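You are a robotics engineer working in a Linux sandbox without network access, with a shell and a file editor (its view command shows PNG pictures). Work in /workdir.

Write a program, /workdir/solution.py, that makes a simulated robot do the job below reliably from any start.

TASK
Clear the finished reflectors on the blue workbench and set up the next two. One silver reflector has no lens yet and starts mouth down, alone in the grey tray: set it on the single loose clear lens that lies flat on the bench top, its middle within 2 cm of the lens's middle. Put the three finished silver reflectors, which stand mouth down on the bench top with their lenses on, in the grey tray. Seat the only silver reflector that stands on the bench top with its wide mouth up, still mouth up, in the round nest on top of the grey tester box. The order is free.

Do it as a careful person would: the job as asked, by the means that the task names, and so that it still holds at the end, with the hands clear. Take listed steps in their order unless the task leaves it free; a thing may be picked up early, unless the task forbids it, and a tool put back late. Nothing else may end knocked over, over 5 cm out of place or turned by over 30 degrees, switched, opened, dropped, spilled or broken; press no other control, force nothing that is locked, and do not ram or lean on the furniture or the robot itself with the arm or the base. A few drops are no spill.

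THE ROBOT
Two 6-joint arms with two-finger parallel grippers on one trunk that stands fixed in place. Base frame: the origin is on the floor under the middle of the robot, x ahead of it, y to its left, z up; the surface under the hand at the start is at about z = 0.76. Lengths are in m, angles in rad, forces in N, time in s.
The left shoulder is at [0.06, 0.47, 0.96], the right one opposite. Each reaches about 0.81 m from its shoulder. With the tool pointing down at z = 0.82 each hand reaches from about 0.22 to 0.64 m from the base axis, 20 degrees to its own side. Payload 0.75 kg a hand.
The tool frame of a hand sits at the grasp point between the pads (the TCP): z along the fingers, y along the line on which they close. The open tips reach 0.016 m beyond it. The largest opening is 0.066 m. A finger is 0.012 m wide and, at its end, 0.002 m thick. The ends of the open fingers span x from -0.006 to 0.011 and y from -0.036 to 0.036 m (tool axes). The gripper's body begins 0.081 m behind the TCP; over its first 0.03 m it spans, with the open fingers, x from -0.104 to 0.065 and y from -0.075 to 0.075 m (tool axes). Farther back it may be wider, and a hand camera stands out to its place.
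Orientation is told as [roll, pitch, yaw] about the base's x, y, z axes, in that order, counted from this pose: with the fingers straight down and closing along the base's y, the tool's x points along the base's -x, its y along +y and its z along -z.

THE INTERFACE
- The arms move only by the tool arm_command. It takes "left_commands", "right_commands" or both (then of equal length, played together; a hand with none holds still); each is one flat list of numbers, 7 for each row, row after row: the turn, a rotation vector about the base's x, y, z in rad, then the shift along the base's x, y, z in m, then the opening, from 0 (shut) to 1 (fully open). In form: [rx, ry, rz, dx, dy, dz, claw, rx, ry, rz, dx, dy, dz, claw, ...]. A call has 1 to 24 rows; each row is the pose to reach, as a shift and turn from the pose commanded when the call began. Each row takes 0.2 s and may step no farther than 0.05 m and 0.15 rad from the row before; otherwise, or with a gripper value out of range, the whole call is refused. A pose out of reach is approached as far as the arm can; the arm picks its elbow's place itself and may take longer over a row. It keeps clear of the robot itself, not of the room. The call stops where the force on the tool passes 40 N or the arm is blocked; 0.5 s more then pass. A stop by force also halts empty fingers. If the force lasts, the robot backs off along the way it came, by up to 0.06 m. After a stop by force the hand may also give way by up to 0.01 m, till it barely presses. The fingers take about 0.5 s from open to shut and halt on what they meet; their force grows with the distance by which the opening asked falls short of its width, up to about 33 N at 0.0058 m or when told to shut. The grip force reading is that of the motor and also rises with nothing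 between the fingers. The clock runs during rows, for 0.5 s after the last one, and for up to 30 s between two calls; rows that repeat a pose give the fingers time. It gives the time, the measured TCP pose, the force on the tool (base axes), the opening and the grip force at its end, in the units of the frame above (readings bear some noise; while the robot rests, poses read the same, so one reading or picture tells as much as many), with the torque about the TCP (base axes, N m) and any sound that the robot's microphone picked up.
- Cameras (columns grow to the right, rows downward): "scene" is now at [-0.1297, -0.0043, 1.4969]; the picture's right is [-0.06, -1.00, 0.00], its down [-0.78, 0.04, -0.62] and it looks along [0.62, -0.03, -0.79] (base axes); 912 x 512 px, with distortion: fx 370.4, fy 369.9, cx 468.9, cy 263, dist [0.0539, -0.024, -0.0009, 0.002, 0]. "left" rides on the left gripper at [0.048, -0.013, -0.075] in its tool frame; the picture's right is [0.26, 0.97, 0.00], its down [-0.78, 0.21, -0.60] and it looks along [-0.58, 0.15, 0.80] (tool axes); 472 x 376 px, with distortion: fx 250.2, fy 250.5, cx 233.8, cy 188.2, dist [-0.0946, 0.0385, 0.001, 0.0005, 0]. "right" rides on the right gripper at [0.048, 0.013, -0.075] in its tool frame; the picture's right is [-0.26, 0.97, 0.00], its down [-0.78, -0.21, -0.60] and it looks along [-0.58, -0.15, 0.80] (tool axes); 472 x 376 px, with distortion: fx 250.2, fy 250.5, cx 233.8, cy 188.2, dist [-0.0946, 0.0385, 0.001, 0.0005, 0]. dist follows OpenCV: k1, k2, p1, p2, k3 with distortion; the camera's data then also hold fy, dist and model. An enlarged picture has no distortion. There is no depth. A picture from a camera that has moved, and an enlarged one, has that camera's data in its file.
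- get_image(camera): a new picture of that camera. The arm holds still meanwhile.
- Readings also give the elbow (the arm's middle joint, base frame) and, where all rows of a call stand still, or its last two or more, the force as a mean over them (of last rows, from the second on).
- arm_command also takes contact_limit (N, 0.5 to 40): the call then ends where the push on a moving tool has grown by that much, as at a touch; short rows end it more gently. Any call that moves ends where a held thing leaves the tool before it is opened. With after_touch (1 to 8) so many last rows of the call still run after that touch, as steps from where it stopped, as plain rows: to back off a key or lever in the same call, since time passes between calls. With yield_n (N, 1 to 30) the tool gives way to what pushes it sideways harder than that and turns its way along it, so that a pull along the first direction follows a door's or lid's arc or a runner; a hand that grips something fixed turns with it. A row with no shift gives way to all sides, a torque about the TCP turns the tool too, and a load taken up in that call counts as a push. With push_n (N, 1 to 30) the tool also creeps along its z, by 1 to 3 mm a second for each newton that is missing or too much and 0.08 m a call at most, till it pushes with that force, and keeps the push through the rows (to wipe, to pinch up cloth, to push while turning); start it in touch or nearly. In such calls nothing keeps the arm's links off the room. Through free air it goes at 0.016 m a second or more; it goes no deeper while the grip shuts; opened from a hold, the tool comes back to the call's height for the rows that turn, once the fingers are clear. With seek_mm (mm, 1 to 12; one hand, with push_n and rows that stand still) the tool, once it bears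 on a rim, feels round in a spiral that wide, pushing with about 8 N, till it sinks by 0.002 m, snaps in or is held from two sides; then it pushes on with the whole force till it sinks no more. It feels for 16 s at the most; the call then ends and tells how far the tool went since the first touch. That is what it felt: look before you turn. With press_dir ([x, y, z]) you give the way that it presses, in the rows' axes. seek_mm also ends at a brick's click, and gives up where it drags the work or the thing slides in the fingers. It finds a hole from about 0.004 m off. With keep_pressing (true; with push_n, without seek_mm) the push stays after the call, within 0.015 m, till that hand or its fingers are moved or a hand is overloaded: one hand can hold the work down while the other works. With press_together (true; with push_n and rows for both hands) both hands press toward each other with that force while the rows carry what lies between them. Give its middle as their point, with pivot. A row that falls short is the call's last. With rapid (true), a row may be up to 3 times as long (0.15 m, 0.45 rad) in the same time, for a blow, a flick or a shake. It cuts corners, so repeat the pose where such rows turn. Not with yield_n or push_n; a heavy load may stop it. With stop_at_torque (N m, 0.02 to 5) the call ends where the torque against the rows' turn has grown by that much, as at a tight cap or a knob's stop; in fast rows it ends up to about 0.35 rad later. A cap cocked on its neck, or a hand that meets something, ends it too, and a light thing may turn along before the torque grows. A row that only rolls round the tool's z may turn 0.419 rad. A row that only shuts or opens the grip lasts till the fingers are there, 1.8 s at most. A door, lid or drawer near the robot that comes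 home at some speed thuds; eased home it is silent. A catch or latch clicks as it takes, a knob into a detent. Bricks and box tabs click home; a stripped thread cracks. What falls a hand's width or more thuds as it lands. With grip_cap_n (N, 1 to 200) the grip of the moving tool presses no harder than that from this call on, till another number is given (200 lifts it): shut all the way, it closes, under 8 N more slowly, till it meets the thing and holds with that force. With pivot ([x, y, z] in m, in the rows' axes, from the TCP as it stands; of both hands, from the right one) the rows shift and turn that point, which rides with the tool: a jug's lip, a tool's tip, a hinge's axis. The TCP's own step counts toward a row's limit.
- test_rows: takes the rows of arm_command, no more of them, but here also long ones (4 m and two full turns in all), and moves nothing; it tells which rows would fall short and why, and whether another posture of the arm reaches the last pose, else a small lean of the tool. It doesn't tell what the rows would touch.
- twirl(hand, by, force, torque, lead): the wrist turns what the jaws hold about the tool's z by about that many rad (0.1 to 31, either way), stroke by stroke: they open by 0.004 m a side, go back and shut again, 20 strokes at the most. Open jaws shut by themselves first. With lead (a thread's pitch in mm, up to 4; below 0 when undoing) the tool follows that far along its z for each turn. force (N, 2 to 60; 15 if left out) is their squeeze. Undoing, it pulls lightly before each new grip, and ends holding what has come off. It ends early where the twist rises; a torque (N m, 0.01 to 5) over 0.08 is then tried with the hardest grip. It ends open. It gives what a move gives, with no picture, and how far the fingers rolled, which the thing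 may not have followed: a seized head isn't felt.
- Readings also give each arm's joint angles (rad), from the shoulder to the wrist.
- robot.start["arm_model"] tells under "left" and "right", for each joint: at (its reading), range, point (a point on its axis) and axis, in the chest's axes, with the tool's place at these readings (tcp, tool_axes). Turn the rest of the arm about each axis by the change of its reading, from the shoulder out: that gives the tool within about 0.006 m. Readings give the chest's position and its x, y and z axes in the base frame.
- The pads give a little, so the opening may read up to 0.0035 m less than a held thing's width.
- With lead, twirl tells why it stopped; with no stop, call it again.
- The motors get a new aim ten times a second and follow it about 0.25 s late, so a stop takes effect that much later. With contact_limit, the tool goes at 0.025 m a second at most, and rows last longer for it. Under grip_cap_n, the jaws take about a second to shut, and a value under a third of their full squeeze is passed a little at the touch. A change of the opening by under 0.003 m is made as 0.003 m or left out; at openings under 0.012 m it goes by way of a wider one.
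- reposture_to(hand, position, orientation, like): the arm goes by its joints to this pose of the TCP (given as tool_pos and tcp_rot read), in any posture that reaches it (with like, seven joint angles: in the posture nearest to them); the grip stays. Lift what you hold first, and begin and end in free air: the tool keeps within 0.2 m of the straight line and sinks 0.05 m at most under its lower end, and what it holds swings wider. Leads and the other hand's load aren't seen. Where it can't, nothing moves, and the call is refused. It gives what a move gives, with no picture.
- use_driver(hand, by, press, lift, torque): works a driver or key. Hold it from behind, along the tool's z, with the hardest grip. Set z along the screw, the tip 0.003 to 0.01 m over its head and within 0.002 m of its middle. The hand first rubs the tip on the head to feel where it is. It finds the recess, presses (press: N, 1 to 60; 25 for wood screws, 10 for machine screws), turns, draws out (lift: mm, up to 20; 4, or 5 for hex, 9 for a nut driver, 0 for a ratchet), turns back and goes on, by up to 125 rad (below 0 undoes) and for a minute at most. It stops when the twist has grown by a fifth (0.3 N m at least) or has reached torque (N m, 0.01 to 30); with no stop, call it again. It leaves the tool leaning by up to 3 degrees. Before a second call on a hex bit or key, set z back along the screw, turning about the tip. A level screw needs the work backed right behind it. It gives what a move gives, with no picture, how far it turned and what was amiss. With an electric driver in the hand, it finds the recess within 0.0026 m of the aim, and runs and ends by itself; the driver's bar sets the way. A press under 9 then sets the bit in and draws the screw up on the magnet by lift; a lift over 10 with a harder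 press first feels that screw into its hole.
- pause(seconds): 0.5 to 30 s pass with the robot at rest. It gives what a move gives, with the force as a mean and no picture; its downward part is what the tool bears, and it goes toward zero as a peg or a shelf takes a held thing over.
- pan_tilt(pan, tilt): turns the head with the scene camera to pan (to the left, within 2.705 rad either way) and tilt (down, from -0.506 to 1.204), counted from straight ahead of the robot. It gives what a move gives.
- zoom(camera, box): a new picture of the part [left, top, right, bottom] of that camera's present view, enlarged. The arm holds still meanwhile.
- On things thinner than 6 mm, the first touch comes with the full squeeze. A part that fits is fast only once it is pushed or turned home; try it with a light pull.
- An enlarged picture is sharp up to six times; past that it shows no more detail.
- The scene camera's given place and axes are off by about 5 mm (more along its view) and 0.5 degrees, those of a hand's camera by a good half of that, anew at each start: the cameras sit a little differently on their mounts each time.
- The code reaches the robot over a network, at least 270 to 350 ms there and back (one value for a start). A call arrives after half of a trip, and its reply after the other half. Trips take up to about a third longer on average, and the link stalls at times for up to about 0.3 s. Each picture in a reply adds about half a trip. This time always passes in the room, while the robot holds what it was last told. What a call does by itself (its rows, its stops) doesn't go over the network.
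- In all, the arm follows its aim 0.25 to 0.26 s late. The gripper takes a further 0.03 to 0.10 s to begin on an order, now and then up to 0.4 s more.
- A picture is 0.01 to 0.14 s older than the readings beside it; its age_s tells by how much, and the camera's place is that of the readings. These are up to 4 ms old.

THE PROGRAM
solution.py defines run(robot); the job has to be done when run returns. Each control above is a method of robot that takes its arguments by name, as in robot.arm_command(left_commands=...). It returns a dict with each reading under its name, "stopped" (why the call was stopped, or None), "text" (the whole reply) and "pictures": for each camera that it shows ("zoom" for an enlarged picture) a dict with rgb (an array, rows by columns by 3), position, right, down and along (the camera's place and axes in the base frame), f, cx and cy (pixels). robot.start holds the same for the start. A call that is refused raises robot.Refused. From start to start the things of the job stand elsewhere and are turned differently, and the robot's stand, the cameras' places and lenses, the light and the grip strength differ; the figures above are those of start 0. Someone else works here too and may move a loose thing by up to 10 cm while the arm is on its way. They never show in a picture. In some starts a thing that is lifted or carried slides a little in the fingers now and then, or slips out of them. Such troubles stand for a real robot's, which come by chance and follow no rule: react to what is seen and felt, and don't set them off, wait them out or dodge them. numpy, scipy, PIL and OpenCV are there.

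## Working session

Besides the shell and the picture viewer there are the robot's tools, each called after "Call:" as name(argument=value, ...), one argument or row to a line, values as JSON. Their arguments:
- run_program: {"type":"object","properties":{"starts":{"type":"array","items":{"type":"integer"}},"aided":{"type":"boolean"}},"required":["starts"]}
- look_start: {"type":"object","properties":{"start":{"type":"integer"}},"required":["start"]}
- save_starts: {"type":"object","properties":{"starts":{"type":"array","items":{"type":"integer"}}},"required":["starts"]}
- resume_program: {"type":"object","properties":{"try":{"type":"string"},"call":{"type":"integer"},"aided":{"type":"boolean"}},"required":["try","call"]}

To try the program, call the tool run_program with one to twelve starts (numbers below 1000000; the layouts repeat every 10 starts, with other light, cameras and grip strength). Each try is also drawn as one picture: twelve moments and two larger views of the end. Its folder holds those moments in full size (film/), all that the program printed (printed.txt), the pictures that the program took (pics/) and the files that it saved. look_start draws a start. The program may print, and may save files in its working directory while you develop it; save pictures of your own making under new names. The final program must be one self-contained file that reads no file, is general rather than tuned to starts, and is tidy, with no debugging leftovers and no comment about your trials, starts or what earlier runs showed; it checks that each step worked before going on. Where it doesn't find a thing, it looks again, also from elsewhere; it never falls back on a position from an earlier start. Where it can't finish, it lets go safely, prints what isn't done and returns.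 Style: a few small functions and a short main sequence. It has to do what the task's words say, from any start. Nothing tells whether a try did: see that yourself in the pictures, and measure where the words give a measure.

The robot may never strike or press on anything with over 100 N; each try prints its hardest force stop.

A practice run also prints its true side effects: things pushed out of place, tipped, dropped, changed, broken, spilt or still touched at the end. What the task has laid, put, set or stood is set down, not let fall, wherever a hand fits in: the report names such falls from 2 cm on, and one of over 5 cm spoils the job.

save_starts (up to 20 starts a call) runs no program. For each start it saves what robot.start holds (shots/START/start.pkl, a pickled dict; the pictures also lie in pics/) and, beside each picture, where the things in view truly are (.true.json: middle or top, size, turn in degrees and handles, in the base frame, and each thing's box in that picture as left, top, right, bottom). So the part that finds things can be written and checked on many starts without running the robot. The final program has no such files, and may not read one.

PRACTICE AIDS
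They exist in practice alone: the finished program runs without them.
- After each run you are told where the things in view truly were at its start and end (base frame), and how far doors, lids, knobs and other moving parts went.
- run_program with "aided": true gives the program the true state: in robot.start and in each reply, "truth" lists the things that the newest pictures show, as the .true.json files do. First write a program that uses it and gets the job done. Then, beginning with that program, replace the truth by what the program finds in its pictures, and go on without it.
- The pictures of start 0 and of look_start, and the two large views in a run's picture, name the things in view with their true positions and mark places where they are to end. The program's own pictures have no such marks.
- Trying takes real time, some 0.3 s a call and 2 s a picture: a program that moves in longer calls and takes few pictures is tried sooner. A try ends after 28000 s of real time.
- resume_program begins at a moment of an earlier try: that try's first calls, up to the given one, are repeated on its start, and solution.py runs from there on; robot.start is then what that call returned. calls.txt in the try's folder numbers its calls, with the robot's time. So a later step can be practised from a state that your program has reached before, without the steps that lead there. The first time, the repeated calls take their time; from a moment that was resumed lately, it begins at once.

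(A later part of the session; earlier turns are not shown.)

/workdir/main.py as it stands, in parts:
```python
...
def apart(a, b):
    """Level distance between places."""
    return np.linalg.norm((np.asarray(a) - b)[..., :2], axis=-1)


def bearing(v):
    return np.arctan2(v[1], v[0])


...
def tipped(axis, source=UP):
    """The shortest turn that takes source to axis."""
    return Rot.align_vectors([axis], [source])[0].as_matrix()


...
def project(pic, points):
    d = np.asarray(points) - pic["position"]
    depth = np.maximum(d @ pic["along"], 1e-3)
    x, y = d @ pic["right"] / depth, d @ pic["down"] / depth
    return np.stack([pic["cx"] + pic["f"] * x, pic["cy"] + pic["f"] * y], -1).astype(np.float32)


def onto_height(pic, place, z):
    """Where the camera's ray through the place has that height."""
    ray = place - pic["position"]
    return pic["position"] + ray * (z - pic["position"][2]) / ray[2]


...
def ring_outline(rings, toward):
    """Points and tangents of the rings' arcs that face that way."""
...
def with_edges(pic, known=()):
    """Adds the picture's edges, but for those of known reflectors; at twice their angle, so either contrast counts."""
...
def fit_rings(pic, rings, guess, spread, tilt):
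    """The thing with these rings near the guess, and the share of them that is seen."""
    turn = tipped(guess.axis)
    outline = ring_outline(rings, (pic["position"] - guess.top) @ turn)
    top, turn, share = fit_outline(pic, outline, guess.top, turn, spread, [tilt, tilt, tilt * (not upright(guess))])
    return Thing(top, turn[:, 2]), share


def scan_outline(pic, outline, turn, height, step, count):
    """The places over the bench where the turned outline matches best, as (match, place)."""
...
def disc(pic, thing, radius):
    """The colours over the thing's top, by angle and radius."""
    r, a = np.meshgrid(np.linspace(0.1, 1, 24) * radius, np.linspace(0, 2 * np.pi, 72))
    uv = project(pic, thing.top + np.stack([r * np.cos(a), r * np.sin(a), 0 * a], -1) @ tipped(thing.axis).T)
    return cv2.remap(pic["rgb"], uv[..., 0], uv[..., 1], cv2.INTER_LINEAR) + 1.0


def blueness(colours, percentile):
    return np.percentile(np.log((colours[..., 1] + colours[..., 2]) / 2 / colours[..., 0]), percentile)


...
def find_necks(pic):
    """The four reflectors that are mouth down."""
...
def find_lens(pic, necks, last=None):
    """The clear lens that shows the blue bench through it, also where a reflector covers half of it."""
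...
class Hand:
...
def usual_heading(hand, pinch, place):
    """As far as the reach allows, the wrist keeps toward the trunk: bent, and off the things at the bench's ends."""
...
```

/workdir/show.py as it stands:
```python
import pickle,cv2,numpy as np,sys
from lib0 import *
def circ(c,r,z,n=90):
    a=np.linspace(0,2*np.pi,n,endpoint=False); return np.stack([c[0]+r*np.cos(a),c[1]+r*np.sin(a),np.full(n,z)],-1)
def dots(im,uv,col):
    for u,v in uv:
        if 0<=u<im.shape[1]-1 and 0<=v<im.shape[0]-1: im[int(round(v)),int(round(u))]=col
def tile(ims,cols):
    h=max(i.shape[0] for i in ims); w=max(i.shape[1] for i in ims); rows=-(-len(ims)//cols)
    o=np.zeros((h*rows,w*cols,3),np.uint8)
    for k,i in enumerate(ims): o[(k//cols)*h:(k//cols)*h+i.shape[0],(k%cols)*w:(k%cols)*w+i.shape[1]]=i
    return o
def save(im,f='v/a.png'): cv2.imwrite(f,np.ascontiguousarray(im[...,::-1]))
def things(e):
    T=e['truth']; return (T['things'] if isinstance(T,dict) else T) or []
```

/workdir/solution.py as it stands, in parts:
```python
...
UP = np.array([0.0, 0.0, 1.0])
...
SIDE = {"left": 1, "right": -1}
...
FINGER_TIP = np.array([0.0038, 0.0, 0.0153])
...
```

```bash
cd /workdir && sed -n 300,577p main_v4.py
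```

```text
        if np.linalg.norm(pos - self.pos) > within + 0.012:
            raise Trouble(f"the {self.side} arm does not get to its place")

    def creep(self, pos, stride=0.007, within=0.0015):
        """Keeps to a straight line by short, corrected steps."""
        n = int(np.ceil(np.linalg.norm(pos - self.pos) / stride))
        for point in np.linspace(self.pos, pos, n + 1)[1:-1]:
            self.move(point, tries=1)
        self.move(pos, within=within, tries=3)

    def jaws(self, width):
        self.grip = width / OPENING
        self.step(np.zeros(3), hold=2, grip_cap_n=20)

    def holds(self):
        return self.grip == 0 and self.width > 0.0015

    def overreach(self, pos, rot):
        return np.linalg.norm(pos - WRIST_TO_TCP * rot[:, 2] - self.shoulder) - WRIST_REACH

    def park(self):
        """Goes up, then out of the head camera's view."""
        self.move(self.pos - max(0, 0.98 - self.pos[2]) * self.aim[:, 2] / -self.aim[2, 2])
        self.move(PARK * self.mirror, self.rolled)

    def picture(self, points, margin):
        offset, right, down, along = self.mount @ self.rot.T
        view = dict(self.view, position=self.pos + offset, right=right, down=down, along=along)
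        pic = zoom_on(self.robot, self.side, view, points, margin)
        self.rot = Rot.from_matrix(self.axes(pic).T @ self.mount[1:]).as_matrix()
        self.pos = pic["position"] - self.rot @ self.mount[0]
        return dict(pic, position=pic["position"] - self.rot @ self.mount_error)

    def calibrate(self):
        """Measures where the camera really sits, from the open fingers seen against several backgrounds."""
        fits = []
        for lean in (0.3, 0.6, 0.9):
            self.move(np.array([0.33, 0.2, 1.05]) * self.mirror, leaning(0, lean) @ FINGERS_DOWN)
            finger = FINGER_CORNERS + [0, self.width / 2, 0]
            pic = self.picture(self.pos + self.rot @ FINGER_TIP, 0.45)
            outline = line_outline([finger, finger * [1, -1, 1]], 14)
            place, _, share = fit_outline(pic, outline, self.pos, self.rot, 0.004, [0, 0, 0])
            fits.append((place - self.pos) @ self.rot)
        self.mount_error = np.median(fits, 0)

    def measure(self, rings, top, axis, spread, tilt, least):
        """The top and the axis of a thing near the guess, as the hand's camera sees them."""
        outline = ring_outline(rings, self.pos + self.rot @ self.mount[0] - top)
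        pic = self.picture(top + outline[0] @ tipped(axis).T, 0.03 + 12 * spread)
        top, turn, share = fit_outline(pic, outline, top, tipped(axis), spread, [tilt, tilt, 0])
        if share < least:
            raise Trouble(f"the {self.side} hand does not see the thing where it should be")
        return top, turn[:, 2]

    def own_frame(self, place):
        """A place seen by the head and the true vertical there, in terms of this arm's readings."""
        if not self.sightings:
            return place, UP
        _, offset, axis = min(reversed(self.sightings), key=lambda s: apart(s[0], place))
        return place + offset, axis


# ---------------------------------------------------------------- picking up and setting down

def pinch_pose(hand, pinch, top, axis, heading, depth):
    """The tool's pose with the finger tips that deep astride the reflector's wall."""
    lean = tipped(axis) @ leaning(heading, pinch.slope)
    edge = top + tipped(axis) @ yawed(heading) @ [pinch.wall, 0, 0]
    tips = edge + lean @ [pinch.drift * max(depth, 0), 0, -depth]
    return tips - lean @ hand.rolled @ FINGER_TIP, lean @ hand.rolled


def best_heading(hand, pinch, place):
    """As far as the reach allows, the wrist keeps toward the trunk: bent, and off the things at the bench's ends."""
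    top = at_height(place, BENCH + 0.07)
    for heading in np.linspace(bearing(top), bearing(top - hand.shoulder), 9):
        if hand.overreach(*pinch_pose(hand, pinch, top, UP, heading, 0)) < -0.1:
            break
    return heading


def inspect(hand, pinch, rings, place, rise=0.0):
    """Measures a thing that the head has found from above a reflector's place there, and notes the difference."""
    top, axis = hand.own_frame(place)
    pos, rot = pinch_pose(hand, pinch, top + rise * UP, axis, best_heading(hand, pinch, place), -0.06)
    hand.grip = 0.8
    hand.move(pos - 0.06 * rot[:, 2], rot)
    hand.move(pos)
    top, axis = hand.measure(rings, top, axis, 0.014, 0.07, 0.6)
    hand.sightings.append((place, top - place, axis))
    return top, axis


def pick(hand, pinch, place):
    """Pinches the reflector that the head saw at that place. Gives its top and axis in the tool's frame."""
    heading = best_heading(hand, pinch, place)
    top, axis = inspect(hand, pinch, pinch.rings, place)
    hand.grip = pinch.gap / OPENING
    for depth, within in ((-0.024, 0.007), (-0.01, 0.004)):
        hand.move(*pinch_pose(hand, pinch, top, axis, heading, depth), within=within)
        top, axis = hand.measure(pinch.rings, top, axis, 0.004, 0.02, 0.5)
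    for depth in (0.0, pinch.depth):
        hand.creep(pinch_pose(hand, pinch, top, axis, heading, depth)[0], 0.005)
    hand.jaws(0)
    held = (top - hand.pos) @ hand.rot, axis @ hand.rot
    hand.creep(hand.pos + 0.014 * UP, within=0.004)
    return check_hold(hand, pinch, held)


def check_hold(hand, pinch, held):
    """Measures anew how the reflector sits in the fingers."""
    if not hand.holds():
        raise Trouble("the fingers are empty")
    top, axis = hand.measure(pinch.rings, hand.pos + hand.rot @ held[0], hand.rot @ held[1], 0.005, 0.08, 0.45)
    return (top - hand.pos) @ hand.rot, axis @ hand.rot


def holding_pose(hand, pinch, held, bottom):
    """The tool's pose that stands the held reflector there, tipped a little where the reach needs it."""
    top, axis = hand.own_frame(bottom + REFLECTOR_HEIGHT * UP)
    heading = best_heading(hand, pinch, bottom)
    upright = leaning(heading, pinch.slope) @ hand.rolled
    upright = tipped(axis, upright @ held[1]) @ upright
    for extra in np.radians(np.arange(0, 13)):
        rot = leaning(heading, extra) @ yawed(-heading) @ upright
        if hand.overreach(top - rot @ held[0], rot) < -0.002:
            return top - rot @ held[0], rot
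    raise Trouble("the place is out of reach")


def way_round(start, goal, obstacles):
    """The point to pass on the shortest way that keeps clear of the obstacles, or None if there is none."""
    grid = np.mgrid[-0.1:0.101:0.02, -0.1:0.101:0.02, 0:1].reshape(3, -1).T
    for via in sorted((start + goal) / 2 + grid, key=lambda p: apart(p, start) + apart(p, goal) + 0.1 * apart(p, (start + goal) / 2)):
        way = np.vstack([np.linspace(start, via, 20), np.linspace(via, goal, 20)])
        if abs(via[1]) <= max(abs(start[1]), abs(goal[1])) and all(apart(way, o).min() > 0.072 for o in obstacles):
            return via
    return None


def carry(hand, pinch, held, start, goal, height, obstacles):
    """Carries the reflector over the goal with its bottom at that height, or over the obstacles if it must."""
    via = way_round(start, goal, obstacles)
    if via is None:
        via, height = (start + goal) / 2, max(height, BENCH + 0.066)
    lifted, halfway, over = (holding_pose(hand, pinch, held, at_height(p, height)) for p in (start, via, goal))
    hand.creep(at_height(hand.pos, lifted[0][2]), 0.012, 0.004)
    hand.move(*halfway)
    hand.move(*over, within=0.005)
    return check_hold(hand, pinch, held)


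def lower(hand, place, travel):
    """Goes down over the place till the held thing bears, which shows as the hand stays behind its command."""
    start = hand.pos[2]
    for asked in np.arange(0.003, travel, 0.003):
        if hand.step(at_height(0.7 * (place - hand.pos), -0.003)) or asked - (start - hand.pos[2]) > 0.005:
            return True
    return False


def set_down(hand, pinch, held, goal):
    """Stands the held reflector with its bottom at the goal."""
    pos, rot = holding_pose(hand, pinch, held, goal)
    hand.move(at_height(pos, hand.pos[2]), rot, within=0.003)
    hand.creep(pos + 0.011 * UP, within=0.003)
    if not hand.holds():
        raise Trouble("the fingers are empty")
    if not lower(hand, pos, 0.035):
        raise Trouble("nothing bears the reflector")


def let_go(hand, pinch):
    """Eases off, opens just enough and rises straight out, since a slanting way would drag the reflector along."""
    hand.step(0.008 * UP)
    hand.jaws(0.7 * pinch.gap)
    way_out = unit(UP - 0.4 * hand.aim[:, 2])
    hand.creep(hand.pos + 0.005 * way_out, within=0.0025)
    hand.grip = pinch.gap / OPENING
    hand.creep(hand.pos + 1.2 * pinch.depth * way_out, 0.006, 0.004)
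    hand.move(hand.pos + 0.04 * way_out)


def transfer(hand, pinch, place, goal, height, obstacles):
    """Moves one reflector and parks the hand."""
    try:
        held = pick(hand, pinch, place)
        held = carry(hand, pinch, held, place, goal, height, obstacles)
        set_down(hand, pinch, held, goal)
    except Trouble as trouble:
        print(f"Trying again: {trouble}.")
        if hand.holds():
            hand.step(-0.012 * UP)
            lower(hand, hand.pos, 0.1)
    let_go(hand, pinch)
    hand.park()


# ---------------------------------------------------------------- the job

def in_tray(tray, place):
    return (abs((place - tray[0]) @ tray[1])[:2] < TRAY_HALF - 0.025).all()


def tray_spot(hand, tray, necks, count):
    """Packs that many more reflectors as near to the arm as they fit; gives the farthest of their spots."""
    grid = np.mgrid[-1:1:19j, -1:1:37j, 0:1].reshape(3, -1).T * np.r_[TRAY_HALF - 0.051, 0]
    spots, spot = at_height(tray[0], BENCH + TRAY_FLOOR) + grid @ tray[1].T, None
    for neck in necks:
        spots = spots[apart(spots, neck) > 0.082]
    while count and len(spots):
        spot = spots[np.argmin(apart(spots, hand.shoulder))]
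        spots, count = spots[apart(spots, spot) > 0.084], count - 1
    return spot


def survey(pic):
    tray, necks = find_tray(pic), find_necks(pic)
    return (tray, necks, find_lens(pic, necks)) if tray and len(necks) == 4 else None


def clear_bench(head, hand):
    """Sets the bare reflector on the lens and the finished ones in the tray."""
    known = lens = None
    for _ in range(12):
        tray, necks, loose = head.search(survey, 0.14, "the tray and four standing reflectors")
        if known is None:
            necks.sort(key=lambda neck: apart(neck, tray[0]))
        else:
            necks = [necks[i] for i in linear_sum_assignment(np.sqrt(apart(np.array(known)[:, None], necks)))[1]]
        known, lens = list(necks), lens if loose is None else loose
        if lens is None:
            lens = head.search(lambda pic: find_lens(pic, necks), 0.1, "the loose lens")
        waiting = [i for i in (1, 2, 3) if not in_tray(tray, necks[i])]
        if apart(necks[0], lens) > 0.012:
            if apart(necks[0], lens) > 0.08:
                inspect(hand, BY_NECK, LENS_RINGS, lens, 0.02)
                hand.move(hand.pos + 0.04 * UP)
            transfer(hand, BY_NECK, necks[0], lens, BENCH + 0.043, necks[1:])
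            known[0] = lens
        elif waiting:
            i = min(waiting, key=lambda k: apart(necks[k], tray[0]))
            others = necks[:i] + necks[i + 1:]
            spot = tray_spot(hand, tray, others, len(waiting))
            transfer(hand, BY_NECK, necks[i], spot, BENCH + 0.043, others)
            known[i] = spot
        else:
            return
    raise Trouble("too many tries")


def seat_in_nest(head, hand):
    """Seats the mouth-up reflector in the tester's nest."""
    nest = head.search(find_nest, -0.2, "the tester's nest")
    floor = nest - NEST_DEPTH * UP
    for _ in range(5):
        pic = head.picture(-0.2)
        seated = find_mouth(pic, floor[2] + REFLECTOR_HEIGHT)
        if seated is not None and apart(seated, nest) < 0.008:
            return
        inspect(hand, BY_MOUTH, NEST_RINGS, nest)
        hand.park()
        place = head.search(lambda pic: find_mouth(pic, BENCH + REFLECTOR_HEIGHT), -0.2, "the mouth-up reflector")
        transfer(hand, BY_MOUTH, place, floor, nest[2] + 0.012, [])
    raise Trouble("too many tries")


def run(robot):
    left, right = Hand(robot, "left"), Hand(robot, "right")
    for hand in (left, right):
        hand.calibrate()
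        hand.park()
    head = Head(robot)
    for job, hand in ((clear_bench, left), (seat_in_nest, right)):
        try:
            job(head, hand)
        except Trouble as trouble:
            print(f"Not done: {job.__doc__} ({trouble})")
```

View /workdir/start0/pics/000_scene.png

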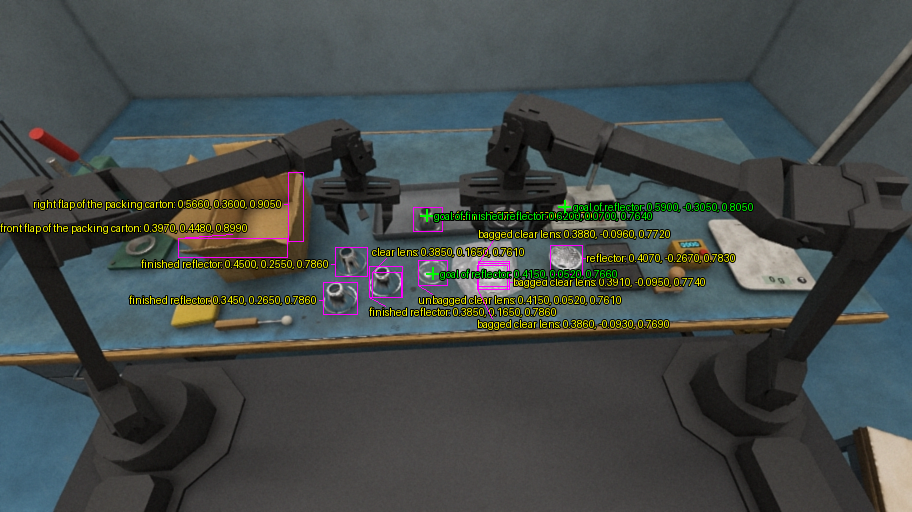

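```bash
cd /workdir && cat > dbg.py <<'EOF'


# ======== DEV HOOKS
import pickle, sys, traceback
LOG, TXT = [], []
def _mm(v): return ' '.join('%.1f' % x for x in np.asarray(v, float).ravel() * 1e3)
def _say(*a): TXT.append(' '.join(str(x) for x in a))
def _bare(pic): return {k: v for k, v in pic.items() if k != 'edges'}
def _th(t): return None if t is None else _mm(t[0]) + ('' if t[1] is UP else ' ax ' + str(np.round(t[1], 2)))
_print = print
def print(*a):
    _print(*a); _say('!!', *a)
_fit = fit_outline
def fit_outline(pic, outline, place, turn, spread, wobble):
    r = _fit(pic, outline, place, turn, spread, wobble)
    if pic['rgb'].shape[1] < 600 and not _SEARCH[0]:
        LOG.append(dict(pic=_bare(pic), pts=r[0] + outline[0] @ r[1].T, score=r[2], guess=place, turn=turn, spread=spread, wobble=wobble, n=len(outline[0])))
        _say('   fit#%d' % (len(LOG) - 1), 'share %.2f' % r[2], 'd', _mm(r[0] - place), 'axis', np.round(np.degrees(r[1][:2, 2]), 1))
    return r
def _wrap(obj, name, show):
    f = getattr(obj, name) if not isinstance(obj, dict) else obj[name]
    def g(*a, **k):
        r = f(*a, **k); _say(name, show(r, *a, **k)); return r
    obj.__setitem__(name, g) if isinstance(obj, dict) else setattr(obj, name, g)
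_G = globals(); _N = [0]; SCENES = []; _SEARCH = [0]
def _held(r, hand, pinch, *a, **k):
    T = tipped(r[1], -np.array([0, 0, 1.])); e = r[0] + T @ np.array([0, pinch.wall * SIDE[hand.side], 0]) - FINGER_TIP
    return 'edge %s axis %s w %.1f' % (_mm(e), np.round(np.degrees([np.arctan2(r[1][0], -r[1][2]), np.arctan2(r[1][1] * SIDE[hand.side], -r[1][2]) - pinch.slope]), 1), hand.width * 1e3)
_wrap(_G, 'check_hold', _held)
_wrap(Hand, 'calibrate', lambda r, h: _mm(h.mount_error))
_wrap(_G, 'lower', lambda r, h, *a: '%s call %d at %s f %s' % (r, _N[0], _mm(h.pos), h.force))
_wrap(_G, 'inspect', lambda r, h, pinch, rings, seen, *a: 'call %d at %s offset %s' % (_N[0], _th(seen), _mm(r[0] - seen[0])))
_wrap(_G, 'choose_grasp', lambda r, h, pinch, thing: 'slope %.0f heading %.0f usual %.0f' % (np.degrees(r[0].slope), np.degrees(r[1]), np.degrees(usual_heading(h, pinch, thing.top))))
_wrap(Hand, 'creep', lambda r, h, pos, *a, **k: 'call %d at %s err %s w %.1f f %s' % (_N[0], _mm(h.pos), _mm(pos - h.pos), h.width * 1e3, h.force))
_wrap(Hand, 'jaws', lambda r, h, w: 'call %d at %s w %.1f f %s' % (_N[0], _mm(h.pos), h.width * 1e3, h.force))
_wrap(_G, 'survey', lambda r, *a: 'call %d tray %s yaw %.1f necks %s lens %s' % (_N[0], _mm(r[0][0][:2]), np.degrees(bearing(r[0][1][:, 0])), [_th(n) for n in r[1]], _th(r[2])))
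_wrap(_G, 'find_mouth', lambda r, pic, h: '%.3f %s' % (h, _th(r)))
_wrap(_G, 'find_fallen_mouth', lambda r, pic: _th(r))
_wrap(_G, 'find_lens', lambda r, *a: _th(r))
_wrap(_G, 'transfer', lambda r, hand, pinch, seen, goal, *a, **k: 'call %d %s -> %s' % (_N[0], _th(seen), _mm(goal)))
_views = views
def views(*a):
    for pic in _views(*a):
        SCENES.append(_bare(pic)); _say('scene#%d call %d' % (len(SCENES) - 1, _N[0])); yield pic
_search = search
def search(*a):
    _SEARCH[0] = 1
    try: return _search(*a)
    finally: _SEARCH[0] = 0
_read = Hand.read
def _rd(self, reply):
    _read(self, reply); self.force = reply[self.side + '_ft_force']
    extra = [l for l in reply['text'].split('\n') if not l.startswith(('stops so far', 't:', 'left_', 'right_', 'chest', 'head', 'left joints', 'right joints'))]
    if extra: _say('   TEXT call', _N[0], extra)
    STEPS.append((_N[0], self.side, reply['t'], self.pos, self.width, self.force, reply[self.side + '_joint angles'], self.rot, _CMD[0], reply[self.side + '_ft_torque']))
_CMD = [None]; STEPS = []; Hand.read = _rd
class _Count:
    def __init__(s, r): s._r = r
    def __getattr__(s, k):
        v = getattr(s._r, k)
        if k in ('start', 'Refused'): return v
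        def g(*a, **kw):
            _CMD[0] = next((kw[c][-7:] for c in ('left_commands', 'right_commands') if c in kw), None)
            _N[0] += 1; return v(*a, **kw)
        return g
_run = run
def run(robot):
    try: _run(_Count(robot))
    finally:
        open('dbg.txt', 'w').write('\n'.join(TXT) + '\n'); pickle.dump(LOG, open('log.pkl', 'wb')); pickle.dump((SCENES, STEPS), open('scenes.pkl', 'wb'))
EOF
cat > t7.py <<'EOF'
import pickle,glob,sys,numpy as np, main as M
from multiprocessing import Pool
def job(d):
    SC,_=pickle.load(open(d+'/scenes.pkl','rb')); out=[]; last=None
    for k,p in enumerate(SC):
        c=M.onto_height(p,p['position']+p['along']+p['right']*(p['rgb'].shape[1]/2-p['cx'])/p['f']+p['down']*(p['rgb'].shape[0]/2-p['cy'])/p['f'],.76)
        if c[1]<0: continue
        pic=M.with_edges(p); n=M.find_necks(pic)
        if not n: out.append(f'{d} #{k} no necks'); continue
        if last is None:
            last=M.find_lens(pic,n); out.append(f'{d} #{k} lens {np.round(last.top[:2]*1e3)}'); continue
        m=M.with_edges(p,n); bench=M.blueness(M.cv2.blur(pic["rgb"], (5, 5)) + 1.0, 80); c=[]
        for _,pl in M.scan_outline(m,M.ring_outline(M.LENS_RINGS,-m['along']),np.eye(3),.763,.003,10):
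            t,s=M.fit_rings(m,M.LENS_RINGS,M.Thing(pl,M.UP),[.002]*3,.005); t=M.Thing(M.onto_height(m,t.top,.763),M.UP)
            b=M.blueness(M.disc(pic,t,.033),75)-bench
            if s>.22 and M.apart(t.top,last.top)<.13: c.append(f'({t.top[0]*1e3:.0f},{t.top[1]*1e3:.0f} s{s:.2f} b{b:.2f})')
        r=M.find_lens(pic,n,last)
        out.append(f'{d} #{k} bare-lens {min(M.apart(x.top,last.top) for x in n)*1e3:.0f} -> {None if r is None else np.round(r.top[:2]*1e3)} '+' '.join(c))
    return '\n'.join(out)
if __name__=='__main__':
    with Pool(6) as P:
        for o in P.imap(job,sys.argv[1:]): print(o,flush=True)
EOF
nproc; time python3 t7.py runs/008_start0 runs/009_start* runs/010_start* runs/011_start*
```

```text
2
runs/008_start0 #0 lens [425.  55.]
runs/008_start0 #1 no necks
runs/008_start0 #2 bare-lens 18 -> None 
runs/008_start0 #3 no necks
runs/008_start0 #4 bare-lens 34 -> None (409,85 s0.28 b-0.12)
runs/008_start0 #5 no necks
runs/008_start0 #6 bare-lens 53 -> [405. 100.] (405,100 s0.33 b-0.12)
runs/008_start0 #7 no necks
runs/008_start0 #8 bare-lens 60 -> [388. 115.] (388,115 s0.37 b-0.08)
runs/008_start0 #9 no necks
runs/008_start0 #10 bare-lens 85 -> [384. 130.] (384,130 s0.35 b-0.19)
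runs/008_start0 #11 no necks
runs/008_start0 #12 no necks
runs/008_start0 #14 no necks
runs/008_start0 #15 no necks
runs/009_start0 #0 lens [425.  55.]
runs/009_start0 #1 bare-lens 4 -> [424.  55.] (424,55 s0.35 b0.02)
runs/009_start0 #2 bare-lens 4 -> [424.  55.] (424,55 s0.35 b0.01)
runs/009_start0 #3 bare-lens 4 -> [424.  55.] (424,55 s0.35 b0.03)
runs/009_start0 #4 bare-lens 4 -> [424.  55.] (424,55 s0.35 b0.03)
runs/009_start2 #0 lens [339.  67.]
runs/009_start2 #1 bare-lens 5 -> None 
runs/009_start2 #2 bare-lens 5 -> None 
runs/009_start2 #3 bare-lens 5 -> None 
runs/009_start2 #4 bare-lens 5 -> [336.  64.] (288,-49 s0.33 b-0.03) (336,64 s0.38 b0.03)
runs/009_start3 #0 lens [433.  56.]
runs/009_start3 #1 bare-lens 3 -> [429.  55.] (429,55 s0.40 b0.02)
runs/009_start3 #2 bare-lens 3 -> [429.  55.] (429,55 s0.39 b0.02)
runs/009_start3 #3 bare-lens 3 -> [429.  55.] (429,55 s0.39 b0.03)
runs/009_start3 #4 bare-lens 3 -> [429.  55.] (429,55 s0.40 b0.04)
runs/009_start4 #0 lens [442.  65.]
runs/009_start4 #1 bare-lens 6 -> [442.  66.] (442,66 s0.39 b0.02)
runs/009_start4 #2 bare-lens 6 -> [442.  66.] (442,66 s0.39 b0.02)
runs/009_start4 #3 bare-lens 6 -> [442.  66.] (442,66 s0.39 b0.04)
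runs/009_start4 #4 bare-lens 6 -> [442.  66.] (442,66 s0.39 b0.04)
runs/010_start5 #0 lens [460.  83.]
runs/010_start5 #1 bare-lens 1 -> None 
runs/010_start5 #2 bare-lens 1 -> None 
runs/010_start5 #3 bare-lens 1 -> None 
runs/010_start5 #4 bare-lens 1 -> None (548,174 s0.43 b-0.27)
runs/010_start6 #0 lens [437.  50.]
runs/010_start6 #1 bare-lens 6 -> [438.  52.] (438,52 s0.37 b0.01)
runs/010_start6 #2 bare-lens 6 -> [438.  52.] (438,52 s0.38 b0.01)
runs/010_start6 #3 bare-lens 6 -> [438.  52.] (438,52 s0.37 b0.02)
runs/010_start6 #4 bare-lens 6 -> [438.  52.] (438,52 s0.37 b0.02)
runs/010_start7 #0 lens [454.  80.]
runs/010_start7 #1 bare-lens 5 -> [454.  79.] (454,79 s0.36 b0.02)
runs/010_start7 #2 bare-lens 5 -> [454.  79.] (454,79 s0.36 b0.02)
runs/010_start7 #3 bare-lens 5 -> [454.  79.] (454,79 s0.36 b0.04)
runs/010_start7 #4 bare-lens 5 -> [454.  79.] (454,79 s0.36 b0.04) (542,172 s0.42 b-0.25)
runs/010_start8 #0 lens [462.  58.]
runs/010_start8 #1 bare-lens 5 -> [461.  58.] (461,58 s0.34 b0.01)
runs/010_start8 #2 bare-lens 5 -> [461.  58.] (461,58 s0.34 b0.01)
runs/010_start8 #3 bare-lens 5 -> [461.  58.] (461,58 s0.34 b0.04)
runs/010_start8 #4 bare-lens 5 -> [461.  58.] (461,58 s0.34 b0.04)
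runs/010_start9 #0 lens [386.  60.]
runs/010_start9 #1 bare-lens 104 -> [386.  60.] (386,60 s0.95 b-0.15)
runs/010_start9 #2 bare-lens 7 -> [386.  60.] (386,60 s0.41 b0.01)
runs/010_start9 #3 bare-lens 7 -> [386.  60.] (386,60 s0.41 b0.01)
runs/010_start9 #4 bare-lens 7 -> [386.  60.] (386,60 s0.42 b0.02)
runs/010_start9 #5 bare-lens 7 -> [386.  60.] (386,60 s0.41 b0.03)
runs/011_start1039 #0 lens [376.  67.]
runs/011_start1039 #1 bare-lens 9 -> [376.  65.] (376,65 s0.45 b0.01)
runs/011_start1039 #2 bare-lens 9 -> [376.  65.] (376,65 s0.45 b0.00)
runs/011_start1039 #3 bare-lens 9 -> [376.  65.] (376,65 s0.45 b0.02)
runs/011_start1039 #4 bare-lens 9 -> [376.  65.] (376,65 s0.45 b0.02)
runs/011_start112 #0 lens [336.  67.]
runs/011_start112 #1 bare-lens 4 -> None (281,-41 s0.31 b-0.03)
runs/011_start112 #2 bare-lens 4 -> None 
runs/011_start112 #3 bare-lens 4 -> None 
runs/011_start112 #4 bare-lens 3 -> None 
runs/011_start2454 #0 lens [445.  63.]
runs/011_start2454 #1 bare-lens 6 -> [446.  63.] (446,63 s0.40 b0.03)
runs/011_start2454 #2 bare-lens 6 -> [446.  63.] (446,63 s0.40 b0.03)
runs/011_start2454 #3 bare-lens 6 -> [446.  63.] (446,63 s0.40 b0.05)
runs/011_start2454 #4 bare-lens 6 -> [446.  63.] (446,63 s0.40 b0.05)
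runs/011_start30016 #0 lens [459.  54.]
runs/011_start30016 #1 bare-lens 5 -> [455.  54.] (455,54 s0.41 b0.03)
runs/011_start30016 #2 bare-lens 5 -> [455.  54.] (455,54 s0.41 b0.02)
runs/011_start30016 #3 bare-lens 5 -> [455.  54.] (455,54 s0.41 b0.03)
runs/011_start30016 #4 bare-lens 5 -> [455.  55.] (455,55 s0.41 b0.04)
runs/011_start47 #0 lens [473.  95.]
runs/011_start47 #1 bare-lens 3 -> [467.  95.] (467,95 s0.39 b0.04)
runs/011_start47 #2 bare-lens 3 -> [467.  96.] (467,96 s0.39 b0.04)
runs/011_start47 #3 bare-lens 3 -> [467.  95.] (467,95 s0.39 b0.05)
runs/011_start47 #4 bare-lens 3 -> [467.  95.] (467,95 s0.40 b0.05) (560,188 s0.41 b-0.24)
runs/011_start583 #0 lens [418.  57.]
runs/011_start583 #1 bare-lens 6 -> [419.  57.] (419,57 s0.40 b0.03)
runs/011_start583 #2 bare-lens 6 -> [419.  57.] (419,57 s0.40 b0.03)
runs/011_start583 #3 bare-lens 6 -> [419.  57.] (419,57 s0.39 b0.04)
runs/011_start583 #4 bare-lens 6 -> [419.  57.] (419,57 s0.40 b0.04)
real	2m41.006s
user	4m18.701s
sys	0m23.267s
```

```bash
cd /workdir && cat > t8.py <<'EOF'
import pickle,numpy as np,cv2, main as M
from show import tile,save
ims=[]
for d,k,c in (('009_start0',2,(424,55)),('011_start47',4,(467,95)),('008_start0',4,(409,85)),('008_start0',8,(388,115))):
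    p=pickle.load(open(f'runs/{d}/scenes.pkl','rb'))[0][k]
    n=M.find_necks(M.with_edges(p)); m=M.with_edges(p,n); print(m['edges'].dtype,m['edges'].flags['C_CONTIGUOUS'])
    e=np.clip(np.hypot(*m['edges'].transpose(2,0,1))*130,0,255).astype(np.uint8); e=np.dstack([e]*3)
    t=np.array([c[0]/1e3,c[1]/1e3,.763]); u,v=M.project(p,t).astype(int)
    pts=M.project(p,t+M.ring_outline(M.LENS_RINGS,M.UP)[0])
    for im in (p['rgb'].copy(),e):
        im=cv2.resize(im[v-90:v+60,u-75:u+75],None,fx=2.5,fy=2.5,interpolation=cv2.INTER_CUBIC)
        for a,b in pts: cv2.circle(im,(int((a-u+75.5)*2.5),int((b-v+90.5)*2.5)),1,(255,0,0),-1)
        ims.append(im)
save(tile(ims,4))
EOF
python3 t8.py
```

```text
float32 True
float32 True
float32 True
float32 True
```

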